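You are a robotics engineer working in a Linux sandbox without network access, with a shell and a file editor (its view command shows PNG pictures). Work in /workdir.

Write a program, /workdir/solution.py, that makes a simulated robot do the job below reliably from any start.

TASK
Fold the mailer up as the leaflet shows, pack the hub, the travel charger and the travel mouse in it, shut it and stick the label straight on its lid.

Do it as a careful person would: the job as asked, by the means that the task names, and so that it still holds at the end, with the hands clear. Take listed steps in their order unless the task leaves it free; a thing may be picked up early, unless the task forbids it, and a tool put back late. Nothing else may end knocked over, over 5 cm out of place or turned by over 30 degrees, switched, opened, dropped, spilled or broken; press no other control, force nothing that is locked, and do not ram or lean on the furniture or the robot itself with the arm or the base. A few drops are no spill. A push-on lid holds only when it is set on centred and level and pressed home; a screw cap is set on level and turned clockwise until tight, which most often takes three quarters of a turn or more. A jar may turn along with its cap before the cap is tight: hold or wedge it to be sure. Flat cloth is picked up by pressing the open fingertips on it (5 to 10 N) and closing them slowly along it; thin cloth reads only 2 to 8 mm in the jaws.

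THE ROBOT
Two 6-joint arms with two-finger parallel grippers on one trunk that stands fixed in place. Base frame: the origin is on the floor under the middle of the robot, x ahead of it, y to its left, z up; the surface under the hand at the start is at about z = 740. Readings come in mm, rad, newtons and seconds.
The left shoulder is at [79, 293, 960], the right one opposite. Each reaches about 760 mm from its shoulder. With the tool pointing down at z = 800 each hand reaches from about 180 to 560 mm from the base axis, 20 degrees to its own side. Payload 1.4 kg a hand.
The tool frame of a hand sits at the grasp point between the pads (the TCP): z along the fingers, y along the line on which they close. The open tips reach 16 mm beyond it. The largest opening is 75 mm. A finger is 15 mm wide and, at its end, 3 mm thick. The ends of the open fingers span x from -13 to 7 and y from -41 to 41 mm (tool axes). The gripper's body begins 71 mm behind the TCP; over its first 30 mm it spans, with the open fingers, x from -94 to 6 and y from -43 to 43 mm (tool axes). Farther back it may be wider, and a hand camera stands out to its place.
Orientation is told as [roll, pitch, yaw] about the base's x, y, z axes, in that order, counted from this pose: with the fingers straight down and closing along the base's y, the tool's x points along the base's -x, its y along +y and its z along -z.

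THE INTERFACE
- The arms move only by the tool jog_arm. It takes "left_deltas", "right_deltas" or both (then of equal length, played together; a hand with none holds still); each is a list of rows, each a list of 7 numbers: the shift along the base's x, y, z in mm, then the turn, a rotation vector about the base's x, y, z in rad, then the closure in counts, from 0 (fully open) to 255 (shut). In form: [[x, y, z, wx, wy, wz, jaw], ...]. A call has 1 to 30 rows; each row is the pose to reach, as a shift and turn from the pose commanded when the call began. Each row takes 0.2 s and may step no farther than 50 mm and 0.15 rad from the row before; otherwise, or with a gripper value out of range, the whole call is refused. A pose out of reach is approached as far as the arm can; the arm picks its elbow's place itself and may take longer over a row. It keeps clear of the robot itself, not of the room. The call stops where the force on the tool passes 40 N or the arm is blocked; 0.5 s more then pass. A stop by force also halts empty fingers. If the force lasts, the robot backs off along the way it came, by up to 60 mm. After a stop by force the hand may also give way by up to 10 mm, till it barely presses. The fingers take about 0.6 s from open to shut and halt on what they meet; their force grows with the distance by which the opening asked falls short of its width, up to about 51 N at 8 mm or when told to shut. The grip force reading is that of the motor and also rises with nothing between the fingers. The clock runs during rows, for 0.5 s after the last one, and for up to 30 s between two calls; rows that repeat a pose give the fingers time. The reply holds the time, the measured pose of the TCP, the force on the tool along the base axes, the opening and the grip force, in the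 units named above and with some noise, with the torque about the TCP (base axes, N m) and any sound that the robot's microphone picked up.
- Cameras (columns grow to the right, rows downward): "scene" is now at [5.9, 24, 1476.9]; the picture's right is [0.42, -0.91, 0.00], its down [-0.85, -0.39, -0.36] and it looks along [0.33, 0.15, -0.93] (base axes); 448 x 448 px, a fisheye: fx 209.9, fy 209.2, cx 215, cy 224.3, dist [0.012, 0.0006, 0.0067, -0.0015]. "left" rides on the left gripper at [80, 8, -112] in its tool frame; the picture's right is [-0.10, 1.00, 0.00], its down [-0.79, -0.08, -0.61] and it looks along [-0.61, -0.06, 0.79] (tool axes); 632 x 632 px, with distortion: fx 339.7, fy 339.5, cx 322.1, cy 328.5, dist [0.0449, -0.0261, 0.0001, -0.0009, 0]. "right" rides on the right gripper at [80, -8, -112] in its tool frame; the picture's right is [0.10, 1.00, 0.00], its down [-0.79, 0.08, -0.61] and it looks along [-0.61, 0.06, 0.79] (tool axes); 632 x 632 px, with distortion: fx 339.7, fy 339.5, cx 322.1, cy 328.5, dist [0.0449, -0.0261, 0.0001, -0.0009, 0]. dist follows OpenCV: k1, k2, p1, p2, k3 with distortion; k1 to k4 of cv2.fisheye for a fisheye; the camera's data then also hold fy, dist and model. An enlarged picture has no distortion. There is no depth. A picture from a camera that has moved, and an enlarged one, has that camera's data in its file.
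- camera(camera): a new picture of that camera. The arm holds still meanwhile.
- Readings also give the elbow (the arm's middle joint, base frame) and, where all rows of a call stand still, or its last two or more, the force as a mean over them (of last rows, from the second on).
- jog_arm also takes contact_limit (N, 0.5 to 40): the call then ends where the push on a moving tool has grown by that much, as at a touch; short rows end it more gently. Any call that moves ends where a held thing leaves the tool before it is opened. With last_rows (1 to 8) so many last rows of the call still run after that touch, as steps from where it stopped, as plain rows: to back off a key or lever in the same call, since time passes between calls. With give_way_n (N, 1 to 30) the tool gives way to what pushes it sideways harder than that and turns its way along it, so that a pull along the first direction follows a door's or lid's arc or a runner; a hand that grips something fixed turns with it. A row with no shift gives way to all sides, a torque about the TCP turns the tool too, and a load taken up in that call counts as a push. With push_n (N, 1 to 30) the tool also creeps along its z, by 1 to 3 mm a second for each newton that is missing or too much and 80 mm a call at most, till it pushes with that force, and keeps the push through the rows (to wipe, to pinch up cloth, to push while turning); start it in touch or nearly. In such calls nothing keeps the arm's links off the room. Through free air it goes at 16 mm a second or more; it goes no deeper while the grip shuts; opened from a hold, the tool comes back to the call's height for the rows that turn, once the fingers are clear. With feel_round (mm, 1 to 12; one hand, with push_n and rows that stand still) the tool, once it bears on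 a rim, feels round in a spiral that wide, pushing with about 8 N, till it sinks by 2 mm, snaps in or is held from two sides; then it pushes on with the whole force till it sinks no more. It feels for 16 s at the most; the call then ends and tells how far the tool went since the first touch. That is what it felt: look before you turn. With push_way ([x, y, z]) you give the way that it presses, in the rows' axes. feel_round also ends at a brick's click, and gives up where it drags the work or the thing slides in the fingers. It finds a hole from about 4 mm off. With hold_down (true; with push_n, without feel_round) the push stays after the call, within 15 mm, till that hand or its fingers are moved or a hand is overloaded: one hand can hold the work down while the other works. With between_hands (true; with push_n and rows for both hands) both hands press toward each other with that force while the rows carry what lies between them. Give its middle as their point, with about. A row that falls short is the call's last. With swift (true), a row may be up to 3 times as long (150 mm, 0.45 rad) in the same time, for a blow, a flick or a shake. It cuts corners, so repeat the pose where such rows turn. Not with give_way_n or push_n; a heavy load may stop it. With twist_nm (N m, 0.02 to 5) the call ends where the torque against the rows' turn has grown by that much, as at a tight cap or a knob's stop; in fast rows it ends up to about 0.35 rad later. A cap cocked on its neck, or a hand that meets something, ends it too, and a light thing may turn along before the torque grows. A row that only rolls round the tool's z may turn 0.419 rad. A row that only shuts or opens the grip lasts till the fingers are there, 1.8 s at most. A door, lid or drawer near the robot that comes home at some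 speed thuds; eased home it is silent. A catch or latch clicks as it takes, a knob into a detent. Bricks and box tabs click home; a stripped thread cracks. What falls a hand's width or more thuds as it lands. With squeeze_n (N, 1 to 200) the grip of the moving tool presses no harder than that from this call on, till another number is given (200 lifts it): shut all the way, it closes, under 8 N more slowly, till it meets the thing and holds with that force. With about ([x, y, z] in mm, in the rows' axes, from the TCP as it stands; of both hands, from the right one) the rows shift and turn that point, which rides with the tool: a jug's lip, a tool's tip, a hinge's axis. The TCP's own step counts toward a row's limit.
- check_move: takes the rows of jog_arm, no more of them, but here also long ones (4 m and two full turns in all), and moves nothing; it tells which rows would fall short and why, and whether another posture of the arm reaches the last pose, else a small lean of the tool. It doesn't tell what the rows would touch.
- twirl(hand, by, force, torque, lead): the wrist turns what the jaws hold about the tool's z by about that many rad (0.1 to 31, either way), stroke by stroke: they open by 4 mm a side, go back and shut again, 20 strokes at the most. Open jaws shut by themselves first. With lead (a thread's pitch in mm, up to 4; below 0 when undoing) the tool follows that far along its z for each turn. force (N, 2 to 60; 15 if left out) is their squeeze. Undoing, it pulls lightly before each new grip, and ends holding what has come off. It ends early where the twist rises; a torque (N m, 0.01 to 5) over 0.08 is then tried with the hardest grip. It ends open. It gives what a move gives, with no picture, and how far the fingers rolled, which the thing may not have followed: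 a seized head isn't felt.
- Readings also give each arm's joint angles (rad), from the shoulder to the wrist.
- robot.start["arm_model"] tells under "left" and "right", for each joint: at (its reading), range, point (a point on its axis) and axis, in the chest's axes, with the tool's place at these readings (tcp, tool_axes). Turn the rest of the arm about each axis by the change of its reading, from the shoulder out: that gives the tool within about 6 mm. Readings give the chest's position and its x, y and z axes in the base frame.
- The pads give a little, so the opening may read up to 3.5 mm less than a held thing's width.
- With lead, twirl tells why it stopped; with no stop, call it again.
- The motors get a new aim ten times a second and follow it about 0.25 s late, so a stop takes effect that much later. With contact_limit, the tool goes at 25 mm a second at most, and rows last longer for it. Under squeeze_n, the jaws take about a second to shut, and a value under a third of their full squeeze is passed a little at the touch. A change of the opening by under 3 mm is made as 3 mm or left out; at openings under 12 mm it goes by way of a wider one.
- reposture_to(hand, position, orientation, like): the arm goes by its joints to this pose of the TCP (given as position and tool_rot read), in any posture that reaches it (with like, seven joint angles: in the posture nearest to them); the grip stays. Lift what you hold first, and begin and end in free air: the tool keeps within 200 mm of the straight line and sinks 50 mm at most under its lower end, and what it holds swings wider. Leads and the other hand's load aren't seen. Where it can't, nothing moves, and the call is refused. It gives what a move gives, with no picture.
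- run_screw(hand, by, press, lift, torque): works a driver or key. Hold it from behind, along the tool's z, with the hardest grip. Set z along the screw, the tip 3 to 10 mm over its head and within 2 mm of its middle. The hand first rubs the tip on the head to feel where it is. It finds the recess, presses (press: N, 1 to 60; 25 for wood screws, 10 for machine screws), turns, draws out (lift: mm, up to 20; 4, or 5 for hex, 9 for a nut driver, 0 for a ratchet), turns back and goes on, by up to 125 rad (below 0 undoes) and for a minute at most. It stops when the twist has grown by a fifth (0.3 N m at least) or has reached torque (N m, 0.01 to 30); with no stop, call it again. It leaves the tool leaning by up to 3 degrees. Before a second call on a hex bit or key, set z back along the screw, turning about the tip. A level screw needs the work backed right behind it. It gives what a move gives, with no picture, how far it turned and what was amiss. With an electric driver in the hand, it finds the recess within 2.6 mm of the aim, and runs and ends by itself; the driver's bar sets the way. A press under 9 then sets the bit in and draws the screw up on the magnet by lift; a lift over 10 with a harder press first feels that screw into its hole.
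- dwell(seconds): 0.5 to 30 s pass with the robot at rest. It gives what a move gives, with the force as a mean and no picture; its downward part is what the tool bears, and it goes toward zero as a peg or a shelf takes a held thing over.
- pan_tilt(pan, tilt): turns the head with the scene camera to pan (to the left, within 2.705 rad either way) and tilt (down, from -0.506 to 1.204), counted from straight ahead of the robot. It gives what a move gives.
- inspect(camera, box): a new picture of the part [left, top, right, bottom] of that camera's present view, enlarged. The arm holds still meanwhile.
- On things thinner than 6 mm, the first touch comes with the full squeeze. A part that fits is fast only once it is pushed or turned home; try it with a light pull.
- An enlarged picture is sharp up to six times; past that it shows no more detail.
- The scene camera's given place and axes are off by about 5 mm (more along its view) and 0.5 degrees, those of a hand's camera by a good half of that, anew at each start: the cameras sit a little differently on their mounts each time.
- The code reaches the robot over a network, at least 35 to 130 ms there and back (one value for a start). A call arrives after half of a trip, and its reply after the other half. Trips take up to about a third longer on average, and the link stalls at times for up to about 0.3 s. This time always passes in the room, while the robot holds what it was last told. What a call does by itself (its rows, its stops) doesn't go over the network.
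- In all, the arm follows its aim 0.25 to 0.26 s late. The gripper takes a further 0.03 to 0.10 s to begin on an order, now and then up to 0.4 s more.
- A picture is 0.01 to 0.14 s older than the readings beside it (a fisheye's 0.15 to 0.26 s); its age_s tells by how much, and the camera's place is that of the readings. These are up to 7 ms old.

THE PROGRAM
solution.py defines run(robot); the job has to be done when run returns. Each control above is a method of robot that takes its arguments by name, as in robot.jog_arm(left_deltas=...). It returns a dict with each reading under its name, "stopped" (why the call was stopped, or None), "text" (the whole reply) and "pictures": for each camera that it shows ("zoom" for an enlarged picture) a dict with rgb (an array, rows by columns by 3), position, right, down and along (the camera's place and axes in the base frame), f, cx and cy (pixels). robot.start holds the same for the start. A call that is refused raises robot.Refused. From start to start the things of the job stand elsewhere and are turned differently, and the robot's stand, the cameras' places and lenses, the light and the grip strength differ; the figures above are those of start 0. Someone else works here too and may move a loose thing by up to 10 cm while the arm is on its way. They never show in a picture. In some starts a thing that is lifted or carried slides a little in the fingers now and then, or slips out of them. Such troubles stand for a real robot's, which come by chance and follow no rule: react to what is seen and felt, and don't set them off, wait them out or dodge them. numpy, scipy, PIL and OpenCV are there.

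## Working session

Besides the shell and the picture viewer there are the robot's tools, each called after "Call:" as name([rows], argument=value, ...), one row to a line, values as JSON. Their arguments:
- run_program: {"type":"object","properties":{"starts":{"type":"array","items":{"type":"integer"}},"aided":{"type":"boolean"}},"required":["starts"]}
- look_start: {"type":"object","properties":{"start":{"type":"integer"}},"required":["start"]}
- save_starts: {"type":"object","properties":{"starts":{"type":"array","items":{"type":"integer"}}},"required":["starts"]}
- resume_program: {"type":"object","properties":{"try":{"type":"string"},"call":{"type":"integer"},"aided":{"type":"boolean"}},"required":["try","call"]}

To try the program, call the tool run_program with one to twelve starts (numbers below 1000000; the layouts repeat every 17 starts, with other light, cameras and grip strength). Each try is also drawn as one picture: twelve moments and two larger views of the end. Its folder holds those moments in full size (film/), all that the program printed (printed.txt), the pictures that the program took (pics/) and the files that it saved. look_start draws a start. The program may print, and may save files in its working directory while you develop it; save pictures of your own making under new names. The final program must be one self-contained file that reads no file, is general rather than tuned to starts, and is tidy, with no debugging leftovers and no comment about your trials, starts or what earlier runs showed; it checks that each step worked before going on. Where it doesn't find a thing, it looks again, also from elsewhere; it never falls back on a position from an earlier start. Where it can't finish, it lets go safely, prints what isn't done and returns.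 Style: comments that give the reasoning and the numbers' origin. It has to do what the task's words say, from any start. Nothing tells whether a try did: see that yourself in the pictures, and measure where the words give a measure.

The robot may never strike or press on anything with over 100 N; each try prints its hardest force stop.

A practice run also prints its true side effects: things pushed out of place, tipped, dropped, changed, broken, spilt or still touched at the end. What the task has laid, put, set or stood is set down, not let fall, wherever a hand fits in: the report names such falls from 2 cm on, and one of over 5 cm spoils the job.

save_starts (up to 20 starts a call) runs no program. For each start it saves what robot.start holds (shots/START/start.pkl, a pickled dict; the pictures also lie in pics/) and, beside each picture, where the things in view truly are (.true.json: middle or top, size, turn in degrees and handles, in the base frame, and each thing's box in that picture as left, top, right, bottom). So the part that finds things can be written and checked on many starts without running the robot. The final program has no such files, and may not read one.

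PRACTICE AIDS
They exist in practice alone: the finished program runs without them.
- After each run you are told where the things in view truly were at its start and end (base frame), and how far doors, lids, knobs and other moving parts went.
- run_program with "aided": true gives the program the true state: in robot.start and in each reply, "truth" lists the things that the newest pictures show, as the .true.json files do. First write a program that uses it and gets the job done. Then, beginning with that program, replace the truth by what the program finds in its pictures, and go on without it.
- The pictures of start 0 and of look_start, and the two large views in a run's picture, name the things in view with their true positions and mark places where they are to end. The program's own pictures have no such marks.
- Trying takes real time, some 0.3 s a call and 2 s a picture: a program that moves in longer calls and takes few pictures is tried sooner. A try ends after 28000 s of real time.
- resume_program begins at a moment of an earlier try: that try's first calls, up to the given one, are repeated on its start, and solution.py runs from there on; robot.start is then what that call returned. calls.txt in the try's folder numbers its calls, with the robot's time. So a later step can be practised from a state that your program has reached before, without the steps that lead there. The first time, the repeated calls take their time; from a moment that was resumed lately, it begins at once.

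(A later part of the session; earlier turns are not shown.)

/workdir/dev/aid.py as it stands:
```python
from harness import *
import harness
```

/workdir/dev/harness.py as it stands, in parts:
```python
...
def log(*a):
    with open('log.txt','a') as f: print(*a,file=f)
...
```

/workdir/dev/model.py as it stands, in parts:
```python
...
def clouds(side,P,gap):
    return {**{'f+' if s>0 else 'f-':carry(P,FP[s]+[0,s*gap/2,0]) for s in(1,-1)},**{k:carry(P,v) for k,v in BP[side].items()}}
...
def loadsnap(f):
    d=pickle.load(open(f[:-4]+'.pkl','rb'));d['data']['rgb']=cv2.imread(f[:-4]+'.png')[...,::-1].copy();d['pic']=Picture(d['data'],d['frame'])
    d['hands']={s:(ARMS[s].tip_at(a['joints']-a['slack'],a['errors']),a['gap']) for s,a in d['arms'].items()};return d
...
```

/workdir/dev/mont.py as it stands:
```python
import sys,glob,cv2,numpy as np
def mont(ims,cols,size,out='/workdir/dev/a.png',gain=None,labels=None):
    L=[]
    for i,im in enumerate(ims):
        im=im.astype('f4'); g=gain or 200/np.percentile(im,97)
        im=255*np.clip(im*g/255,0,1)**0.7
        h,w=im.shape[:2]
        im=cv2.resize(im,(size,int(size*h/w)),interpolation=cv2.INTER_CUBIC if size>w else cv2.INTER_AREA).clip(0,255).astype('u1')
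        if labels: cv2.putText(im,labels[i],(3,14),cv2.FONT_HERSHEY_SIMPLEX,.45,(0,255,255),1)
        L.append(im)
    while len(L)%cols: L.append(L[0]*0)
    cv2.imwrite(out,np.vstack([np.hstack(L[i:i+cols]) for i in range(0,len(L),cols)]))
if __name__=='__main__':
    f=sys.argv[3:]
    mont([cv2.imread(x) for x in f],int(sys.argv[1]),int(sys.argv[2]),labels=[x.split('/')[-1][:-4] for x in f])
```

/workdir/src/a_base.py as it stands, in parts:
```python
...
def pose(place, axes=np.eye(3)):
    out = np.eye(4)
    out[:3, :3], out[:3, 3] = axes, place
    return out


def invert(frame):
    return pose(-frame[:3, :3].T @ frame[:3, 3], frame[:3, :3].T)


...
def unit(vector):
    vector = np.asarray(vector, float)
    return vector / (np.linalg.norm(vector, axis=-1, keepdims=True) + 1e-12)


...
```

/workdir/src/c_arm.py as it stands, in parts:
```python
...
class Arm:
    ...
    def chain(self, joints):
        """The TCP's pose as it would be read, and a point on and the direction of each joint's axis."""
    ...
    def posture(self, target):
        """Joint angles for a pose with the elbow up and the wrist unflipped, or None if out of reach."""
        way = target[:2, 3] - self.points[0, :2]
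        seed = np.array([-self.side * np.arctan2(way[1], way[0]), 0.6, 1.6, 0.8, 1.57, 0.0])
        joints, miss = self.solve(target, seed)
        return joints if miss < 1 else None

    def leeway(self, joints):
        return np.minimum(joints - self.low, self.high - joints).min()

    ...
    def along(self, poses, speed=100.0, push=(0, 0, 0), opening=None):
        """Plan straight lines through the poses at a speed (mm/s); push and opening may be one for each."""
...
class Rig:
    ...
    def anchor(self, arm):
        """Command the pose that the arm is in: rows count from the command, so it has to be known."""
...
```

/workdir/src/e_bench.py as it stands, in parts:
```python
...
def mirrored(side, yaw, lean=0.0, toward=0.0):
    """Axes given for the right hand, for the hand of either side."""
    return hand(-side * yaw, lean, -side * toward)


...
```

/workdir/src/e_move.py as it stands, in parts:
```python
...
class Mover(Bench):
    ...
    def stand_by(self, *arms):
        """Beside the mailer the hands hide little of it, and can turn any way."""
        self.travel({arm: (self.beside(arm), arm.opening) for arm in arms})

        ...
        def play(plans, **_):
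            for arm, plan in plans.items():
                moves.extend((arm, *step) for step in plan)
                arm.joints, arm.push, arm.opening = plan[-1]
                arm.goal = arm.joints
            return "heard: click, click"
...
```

```bash
cd /workdir
for s in 0 3 5 8; do echo "== $s"; grep -E "#|EXC|tipped|under|gripped: .*TILT" runs/082_start$s/log.txt | tail -4 | tr -s ' ' | sed "s/\[('sol', 4), ('har', 145), //" | cut -c1-200; done; echo == 1; grep -B7 EXC runs/082_start1/log.txt | sed -E 's/ (L[FB]e|L[iot]|[LR]w)=[-0-9]+//g' | tr -s ' ' | cut -c1-170; grep -h slips runs/082_*/log.txt | tr -s ' ' | awk '{print $6,$7,$NF}' | tr -d '[]' | head -0
```

```text
== 0
 # 136 right hand out of reach, approached as far as the arm can: row 5 (row 5: the arm would meet the robot's body; short by 8.0 mm and 0.0 rad)
EXC Stuck('a move ended early: out of reach') ('i_j', 47), ('e_m', 206), ('e_m', 195), ('c_a', 222)]
== 3
[166] tipped: box 237,-15,756 h0 TILT 21 B~20 F~-21 | l off [-0.6 0.5 -0.9] F [1 0 1] g0.0
[167] under: box 237,-15,755 h0 TILT 20 B~19 F~-20 | r off [-0.7 0.1 -0.2] F [-3 0 1] g0.0
 # 179 left hand out of reach, approached as far as the arm can: row 17 (row 17: the arm would meet the other arm; short by 9.0 mm and 0.017 rad)
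EXC Stuck('a move ended early: out of reach') ('i_j', 60), ('e_m', 206), ('e_m', 180), ('e_m', 57), ('c_a', 222)]
== 5
[195] under: box 236,-12,752 h-1 TILT 17 B=-1 F~-17 | l off [-2.2 0.3 0.6] F [-1 1 2] g0.0
[241] under: box 346,87,755 h-5 TILT 14 B=14 F~13 Lo=2 Ro=2 | r off [-2.5 -0. -1.1] F [0 1 0] g72.0
 # 242 right hand out of reach, approached as far as the arm can: row 11 (row 11: the arm would meet the other arm; short by 12.0 mm and 0.0 rad)
EXC Stuck('a move ended early: out of reach') ('i_j', 61), ('f_f', 136), ('f_f', 81), ('f_f', 40), ('c_a', 228), ('c_a', 222)]
== 8
[163] under: box 236,-20,751 h1 TILT 15 B~14 F~-15 | r off [-1.1 -2.5 -2.6] F [-2 -1 1] g0.0
[205] under: box 351,-13,754 h-7 TILT 13 B=13 F~13 Lo=2 Ro=2 | r off [0.2 0.3 3. ] F [0 0 1] g72.0
 # 206 right hand out of reach, approached as far as the arm can: row 12 (row 12: the arm would meet the other arm; short by 13.0 mm and 0.0 rad)
EXC Stuck('a move ended early: out of reach') ('i_j', 61), ('f_f', 136), ('f_f', 81), ('f_f', 40), ('c_a', 228), ('c_a', 222)]
== 1
[232] lifted: box 368,1,756 h5 TILT 4 B~89 F=90
[235] raised: box 369,3,742 h5 F=90 RFe=89 Ri=7 Ro=80 Rt=8
[236] roll: box 369,3,741 h5 B~89 F=90 RBe=90 RFe=90 Ri=37 Ro=90 Rt=99 | r off [0.4 2.7 4.2] F [-1 0 2] g39.0
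 # 240 stopped in row 6 (right hand): the held thing left the tool; the commanded pose is now the measured one
[243] squeezed: box 370,7,741 h6 B=89 F=90 RBe=90 RFe=90 Ri=112 Ro=90 Rt=68 lid=5 | r off [1.9 3.6 4.1] F [0 2 4] g13.8
[244] down: box 370,4,741 h6 B=89 F=90 RBe=90 RFe=90 Ri=110 Ro=90 Rt=69 lid=5 | r off [0.2 2.5 2.1] F [2 1 7] g21.8
[246] pressed: box 371,10,741 h6 B=89 F=90 RBe=87 RFe=88 Ri=66 Ro=55 Rt=53 | r off [-1.1 1. 5.2] F [-2 -2 9] g49.7
EXC Stuck("the side wall's tabs didn't click") [('sol', 4), ('har', 145), ('i_j', 88), ('f_f', 281), ('e_m', 139)]
```

```bash
cd /workdir/dev && cat > t33.py <<'E'
from dry import *
def parts(s,q,gap):
    T,p,_=ARMS[s].chain(q);C={k:v[::2] for k,v in clouds(s,T@TIP,gap).items()}
    C.update(upper=np.linspace(p[1],p[2],20),fore=np.linspace(p[2],p[3],20),w1=np.linspace(p[3],p[4],8),w2=np.linspace(p[4],p[5],8));return C
def near(qs,gs,n=7):
    A,B=(parts(s,qs[s],gs[s]) for s in SIDES)
    return ' '.join(f'{a}/{b}={d:.0f}' for d,a,b in sorted(((cKDTree(A[a]).query(B[b])[0].min(),a,b) for a in A for b in B),key=lambda r:r[0]-30*sum(x in('upper','fore','w1','w2') for x in r[1:]))[:n])
if __name__=='__main__':
  for f in ['080_start2','081_start1','082_start3','082_start5','082_start8']:
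    d=loadsnap(glob.glob(f'/workdir/runs/{f}/snaps/*exc.png')[0]);print(f,near({s:d['arms'][s]['joints'] for s in SIDES},{s:d['arms'][s]['gap'] for s in SIDES}),[round(np.degrees(ARMS[s].leeway(d['arms'][s]['joints']))) for s in SIDES])
E
python3 t33.py; cd ..; python3 dev/mont.py 3 400 runs/082_start5/snaps/*exc.png runs/082_start8/snaps/*exc.png  runs/082_start8/snaps/*exc_r.png
```

```text
080_start2 fore/w1=99 fore/w2=99 rail/f-=57 motor/f-=59 w2/f-=89 w1/w1=120 w1/w2=120 [56, 36]
081_start1 f+/fore=122 w1/fore=155 w2/fore=155 rail/fore=128 w1/upper=161 w2/upper=161 plug/fore=131 [44, 28]
082_start3 f-/plug=9 rail/plug=17 plug/w1=49 plug/w2=49 f-/w2=52 rail/rail=25 f-/rail=27 [57, 39]
082_start5 upper/w1=122 upper/w2=122 fore/w1=124 fore/w2=124 upper/j6=124 fore/j6=127 fore/plug=129 [24, 31]
082_start8 fore/w1=150 fore/w2=150 upper/w1=156 upper/w2=156 fore/f-=127 fore/rail=132 fore/plug=133 [25, 41]
```

View /workdir/dev/a.png

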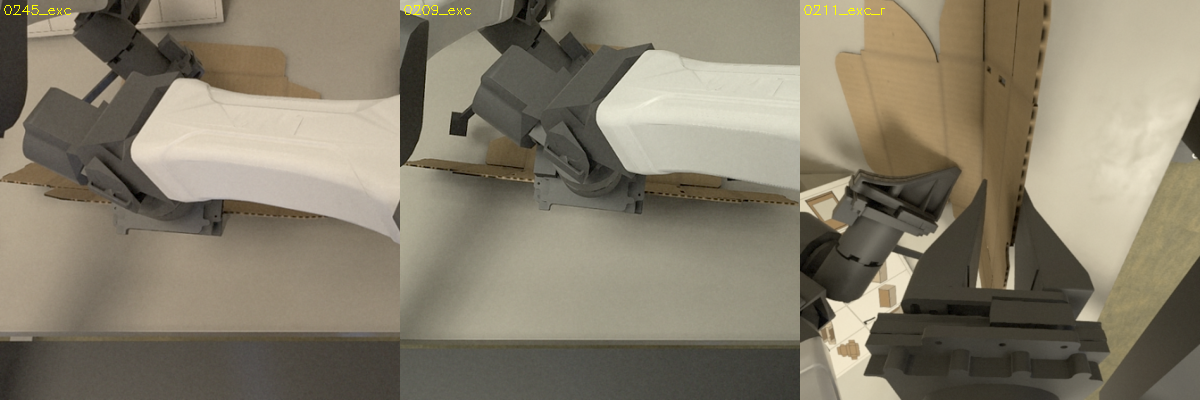

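```bash
cd /workdir && cat > solution.py <<'E'
import sys;sys.path.insert(0,'/workdir/dev')
from aid import *
def run(robot):
    log(robot.start['text'][:400])
    for h in('right','left'):
        o=[]
        for i in range(6):
            for s in(1,-1):
                r=[0]*6+[180 if h=='right' else 255];r[i]=s*(80 if i<3 else .4)
                t=robot.check_move(**{h+'_deltas':[r]})['text'];m=re.search(r'row 1: (.*?); short by ([\d.]+) mm and ([\d.]+)',t)
                if m: o.append(f"{'+-'[s<0]}{'xyzXYZ'[i]}:{m[1][-10:]} {80-float(m[2]) if i<3 else round(.4-float(m[3]),2)}")
        log(h,*o)
E
```

```text
(no output)
```

Call:
resume_program(try="082_start8", call=206)

```text
start 8: the program ran to its end; ended at 325 s after 24 calls; force stops 0; side effects: kit box front is still touched; kit box back is still touched; picture: runs/083_start8/film.png
truly, at the start (base frame, mm): mailer middle [412.0, -159.0, 741.0], turned 19.0 degrees; hub middle [399.0, 338.0, 748.0], turned -67.0 degrees; mailer inside top [410.0, -156.0, 743.0], turned 19.0 degrees; travel charger middle [299.0, -445.0, 751.0], turned -27.0 degrees; travel mouse middle [463.0, 470.0, 752.0], turned 97.0 degrees; label middle [388.0, -397.0, 815.0], turned -81.0 degrees; orange clip caddy middle [290.0, 350.0, 759.0], turned -84.0 degrees; mailer left front ear middle [321.0, -279.0, 741.0], turned to -0.0 degrees (shut 90.0, open 0.0); mailer left outer wall middle [287.0, -203.0, 741.0], turned to -0.0 degrees (shut 90.0, open 0.0); mailer left wall top middle [257.0, -213.0, 741.0], turned to 0.0 degrees (shut 90.0, open 0.0); mailer front wall middle [439.0, -239.0, 741.0], turned to 0.0 degrees (shut 90.0, open 0.0); label feeder middle [425.0, -391.0, 777.0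], turned -81.0 degrees; mailer left inner wall middle [227.0, -223.0, 741.0], turned to 0.0 degrees (shut 90.0, open 0.0); mailer left back ear middle [266.0, -121.0, 741.0], turned to 0.0 degrees (shut 90.0, open 0.0); mailer back wall middle [384.0, -79.0, 741.0], turned to -0.0 degrees (shut 90.0, open 0.0); mailer right front ear middle [557.0, -198.0, 741.0], turned to -0.0 degrees (shut 90.0, open 0.0)
truly, at the end (base frame, mm): mailer middle [376.0, -16.0, 790.0], turned -97.0 degrees; hub middle [525.0, 352.0, 748.0], turned -33.0 degrees; mailer inside top [380.0, -16.0, 787.0], turned -97.0 degrees; travel mouse middle [463.0, 470.0, 752.0], turned 97.0 degrees; mailer back wall middle [434.0, -22.0, 742.0], turned to 57.9 degrees (shut 90.0, open 0.0); mailer front wall middle [334.0, -11.0, 863.0], turned to 4.4 degrees (shut 90.0, open 0.0); mailer lid middle [517.0, -32.0, 742.0], turned to 0.4 degrees (shut 90.0, open 0.0); mailer right front ear middle [320.0, -135.0, 862.0], turned to 0.0 degrees (shut 90.0, open 0.0); mailer left back ear middle [447.0, 102.0, 742.0], turned to 0.1 degrees (shut 90.0, open 0.0); mailer left lid wing middle [531.0, 80.0, 742.0], turned to 0.2 degrees (shut 90.0, open 0.0); mailer left outer wall middle [393.0, 115.0, 790.0], turned to 2.3 degrees (shut 90.0, open 0.0); mailer right outer wall middle [362.0, -147.0, 790.0], turned to 2.1 degrees (shut 90.0, open 0.0); mailer left wall top middle [398.0, 147.0, 791.0], turned to -0.1 degrees (shut 90.0, open 0.0); mailer tuck flap middle [596.0, -41.0, 742.0], turned to 0.1 degrees (shut 90.0, open 0.0); mailer right wall top middle [359.0, -178.0, 791.0], turned to -0.1 degrees (shut 90.0, open 0.0); mailer right back ear middle [418.0, -146.0, 742.0], turned to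 0.1 degrees (shut 90.0, open 0.0)
truly, parts that move: mailer left front ear turns from 90 (shut) to 0 (open) degrees: -0 at the start, -0 to 0.1 on the way, 0.1 at the end; mailer left outer wall turns from 90 (shut) to 0 (open) degrees: -0 at the start, -0 to 2.3 on the way, 2.3 at the end; mailer left wall top turns from 90 (shut) to 0 (open) degrees: 0 at the start, -0.1 to 0 on the way, -0.1 at the end; mailer front wall turns from 90 (shut) to 0 (open) degrees: 0 at the start, 0 to 4.4 on the way, 4.4 at the end; mailer left inner wall turns from 90 (shut) to 0 (open) degrees: 0 at the start, 0 to 0.1 on the way, 0.1 at the end; mailer left back ear turns from 90 (shut) to 0 (open) degrees: 0 at the start, 0 to 0.1 on the way, 0.1 at the end; mailer back wall turns from 90 (shut) to 0 (open) degrees: -0 at the start, -0.8 to 57.9 on the way, 57.9 at the end; mailer right front ear turns from 90 (shut) to 0 (open) degrees: -0 at the start, -0 to 0.1 on the way, 0 at the end
```

```bash
cd /workdir && cat $(ls -d runs/* | tail -1)/log.txt
```

```text
t: 323.3
left_position: [447.7, 16.2, 755.1]
left_tool_rot: [-0.691, -0.426, -0.931]
left_ft_force: [2.7, 1.8, 23.6]
left_moment: [-0.03, 0.08, -0.03]
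left_opening: 0.0
left_grasp_force: 41.3
left_joint angles: [0.424, 1.269, 0.0, 0.843, 1.072, 0.778, -0.679]
left_elbow: [308.1, 187.9, 1038.8]
right_position: [329.6, -52.1, 892.2]
right_tool_rot: [-0.403, 0.002, 1.421]
right_ft_force: [-1.9, -1.2,
right +x: other arm 0.0 +y: other arm 0.0 +z: other arm 1.0 -X: other arm -0.0 +Y: other arm -0.0 -Z: other arm -0.0
left +x:is posture 26.0 -x: other arm 3.0 -y: other arm 0.0 -z: other arm 3.0 +X: other arm -0.0 +Y:is posture 0.12 -Y: other arm 0.09 -Z: other arm -0.0
```

```bash
cd /workdir && cat > solution.py <<'E'
import sys;sys.path.insert(0,'/workdir/dev')
from aid import *
def run(robot):
    j=Job(robot);rng=np.random.default_rng(0);out=[];L,R=j.arms[1],j.arms[-1]
    for a in(L,R): j.anchor(a);a.errors=a.errors*0
    j.place=np.array([355,0,0.]);j.stand_by(L,R)
    for gap in(75,0):
        j.play({a:a.along([a.aim]*4,opening=gap) for a in(L,R)});n=0
        while n<330:
            P={s:pose([rng.uniform(280,460),s*rng.uniform(0,200),rng.uniform(745,920)],mirrored(s,rng.uniform(-90,110),rng.uniform(0,55),rng.uniform(-20,130))) for s in SIDES}
            if P[1][1,3]-P[-1][1,3]<170: continue
            m=rng.choice(SIDES);E=pose(P[-m][:3,3]+rng.normal(0,50,3)-m*np.array([0,60,0]),P[m][:3,:3])
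            if any(q is None or a.leeway(q)<.1 for a,p in[(L,P[1]),(R,P[-1]),(j.arms[m],E)] for q in[a.posture(p)]): continue
            n+=1
            t=robot.check_move(**{a.name+'_deltas':[a.row(p@invert(TIP),gap) for p in(P[a.side],E if a.side==m else P[a.side])] for a in(L,R)})['text']
            k=re.search(r'row 2: the arm would meet the other arm; short by ([\d.]+) mm',t)
            if k and 'row 1' not in t and 'rows 1' not in t:
                P[m]=pose(float(k[1])*unit((P[m]-E)[:3,3]))@E;out.append(({s:j.arms[s].posture(P[s]) for s in SIDES},gap,m))
    pickle.dump(out,open('/workdir/dev/meet.pkl','wb'));print(len(out))
E
```

```text
(no output)
```

Call:
run_program(starts=[1], aided=true)

```text
start 1: the program ran to its end; ended at 76 s after 665 calls; force stops 0; side effects: none; picture: runs/084_start1/film.png
truly, at the start (base frame, mm): mailer middle [419.0, 37.0, 741.0], turned -91.0 degrees; hub middle [558.0, 265.0, 748.0], turned -106.0 degrees; mailer inside top [423.0, 37.0, 743.0], turned -91.0 degrees; travel charger middle [346.0, -248.0, 751.0], turned -26.0 degrees; travel mouse middle [473.0, 427.0, 752.0], turned -119.0 degrees; label middle [657.0, -173.0, 815.0], turned -52.0 degrees; mailer right front ear middle [333.0, -86.0, 741.0], turned to -0.0 degrees (shut 90.0, open 0.0); mailer right wall top middle [416.0, -127.0, 741.0], turned to 0.0 degrees (shut 90.0, open 0.0); mailer right outer wall middle [417.0, -95.0, 741.0], turned to -0.0 degrees (shut 90.0, open 0.0); mailer right inner wall middle [416.0, -158.0, 741.0], turned to 0.0 degrees (shut 90.0, open 0.0); mailer left front ear middle [337.0, 163.0, 741.0], turned to -0.0 degrees (shut 90.0, open 0.0); mailer front wall middle [334.0,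 39.0, 741.0], turned to 0.0 degrees (shut 90.0, open 0.0); mailer left outer wall middle [421.0, 169.0, 741.0], turned to -0.0 degrees (shut 90.0, open 0.0); mailer left wall top middle [421.0, 201.0, 741.0], turned to 0.0 degrees (shut 90.0, open 0.0); mailer left inner wall middle [421.0, 232.0, 741.0], turned to 0.0 degrees (shut 90.0, open 0.0); mailer right back ear middle [500.0, -89.0, 741.0], turned to 0.0 degrees (shut 90.0, open 0.0)
truly, at the end (base frame, mm): mailer middle [419.0, 37.0, 741.0], turned -91.0 degrees; hub middle [558.0, 265.0, 748.0], turned -106.0 degrees; mailer inside top [423.0, 37.0, 743.0], turned -91.0 degrees; travel charger middle [346.0, -248.0, 751.0], turned -26.0 degrees; travel mouse middle [473.0, 427.0, 752.0], turned -119.0 degrees; label middle [657.0, -173.0, 815.0], turned -52.0 degrees; mailer left front ear middle [337.0, 163.0, 741.0], turned to -0.0 degrees (shut 90.0, open 0.0); mailer left wall top middle [421.0, 201.0, 741.0], turned to 0.0 degrees (shut 90.0, open 0.0); mailer left inner wall middle [421.0, 232.0, 741.0], turned to 0.0 degrees (shut 90.0, open 0.0); mailer right inner wall middle [416.0, -158.0, 741.0], turned to 0.0 degrees (shut 90.0, open 0.0); mailer left outer wall middle [421.0, 169.0, 741.0], turned to -0.0 degrees (shut 90.0, open 0.0); mailer right front ear middle [333.0, -86.0, 741.0], turned to -0.0 degrees (shut 90.0, open 0.0); mailer right wall top middle [416.0, -127.0, 741.0], turned to 0.0 degrees (shut 90.0, open 0.0); mailer right outer wall middle [417.0, -95.0, 741.0], turned to -0.0 degrees (shut 90.0, open 0.0); mailer front wall middle [334.0, 39.0, 741.0], turned to 0.0 degrees (shut 90.0, open 0.0); mailer left back ear middle [504.0, 161.0, 741.0], turned to 0.0 degrees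 (shut 90.0, open 0.0)
truly, parts that move: mailer right front ear turns from 90 (shut) to 0 (open) degrees: -0 at the start, -0 to -0 on the way, -0 at the end; mailer right wall top turns from 90 (shut) to 0 (open) degrees: 0 at the start, 0 to 0 on the way, 0 at the end; mailer right outer wall turns from 90 (shut) to 0 (open) degrees: -0 at the start, -0 to -0 on the way, -0 at the end; mailer right inner wall turns from 90 (shut) to 0 (open) degrees: 0 at the start, 0 to 0 on the way, 0 at the end; mailer left front ear turns from 90 (shut) to 0 (open) degrees: -0 at the start, -0 to -0 on the way, -0 at the end; mailer front wall turns from 90 (shut) to 0 (open) degrees: 0 at the start, 0 to 0 on the way, 0 at the end; mailer left outer wall turns from 90 (shut) to 0 (open) degrees: -0 at the start, -0 to -0 on the way, -0 at the end; mailer left wall top turns from 90 (shut) to 0 (open) degrees: 0 at the start, 0 to 0 on the way, 0 at the end
423
```

```bash
cd /workdir && wc -l src/*.py dev/harness.py dev/aid.py
```

```text
   154 src/a_base.py
    75 src/b_card.py
   260 src/c_arm.py
   129 src/d_blank.py
   178 src/d_sight.py
   205 src/e_bench.py
   210 src/e_move.py
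   182 src/e_pack.py
   284 src/f_fold.py
    91 src/g_shut.py
    96 src/h_label.py
    93 src/i_job.py
   146 dev/harness.py
     2 dev/aid.py
  2105 total
```

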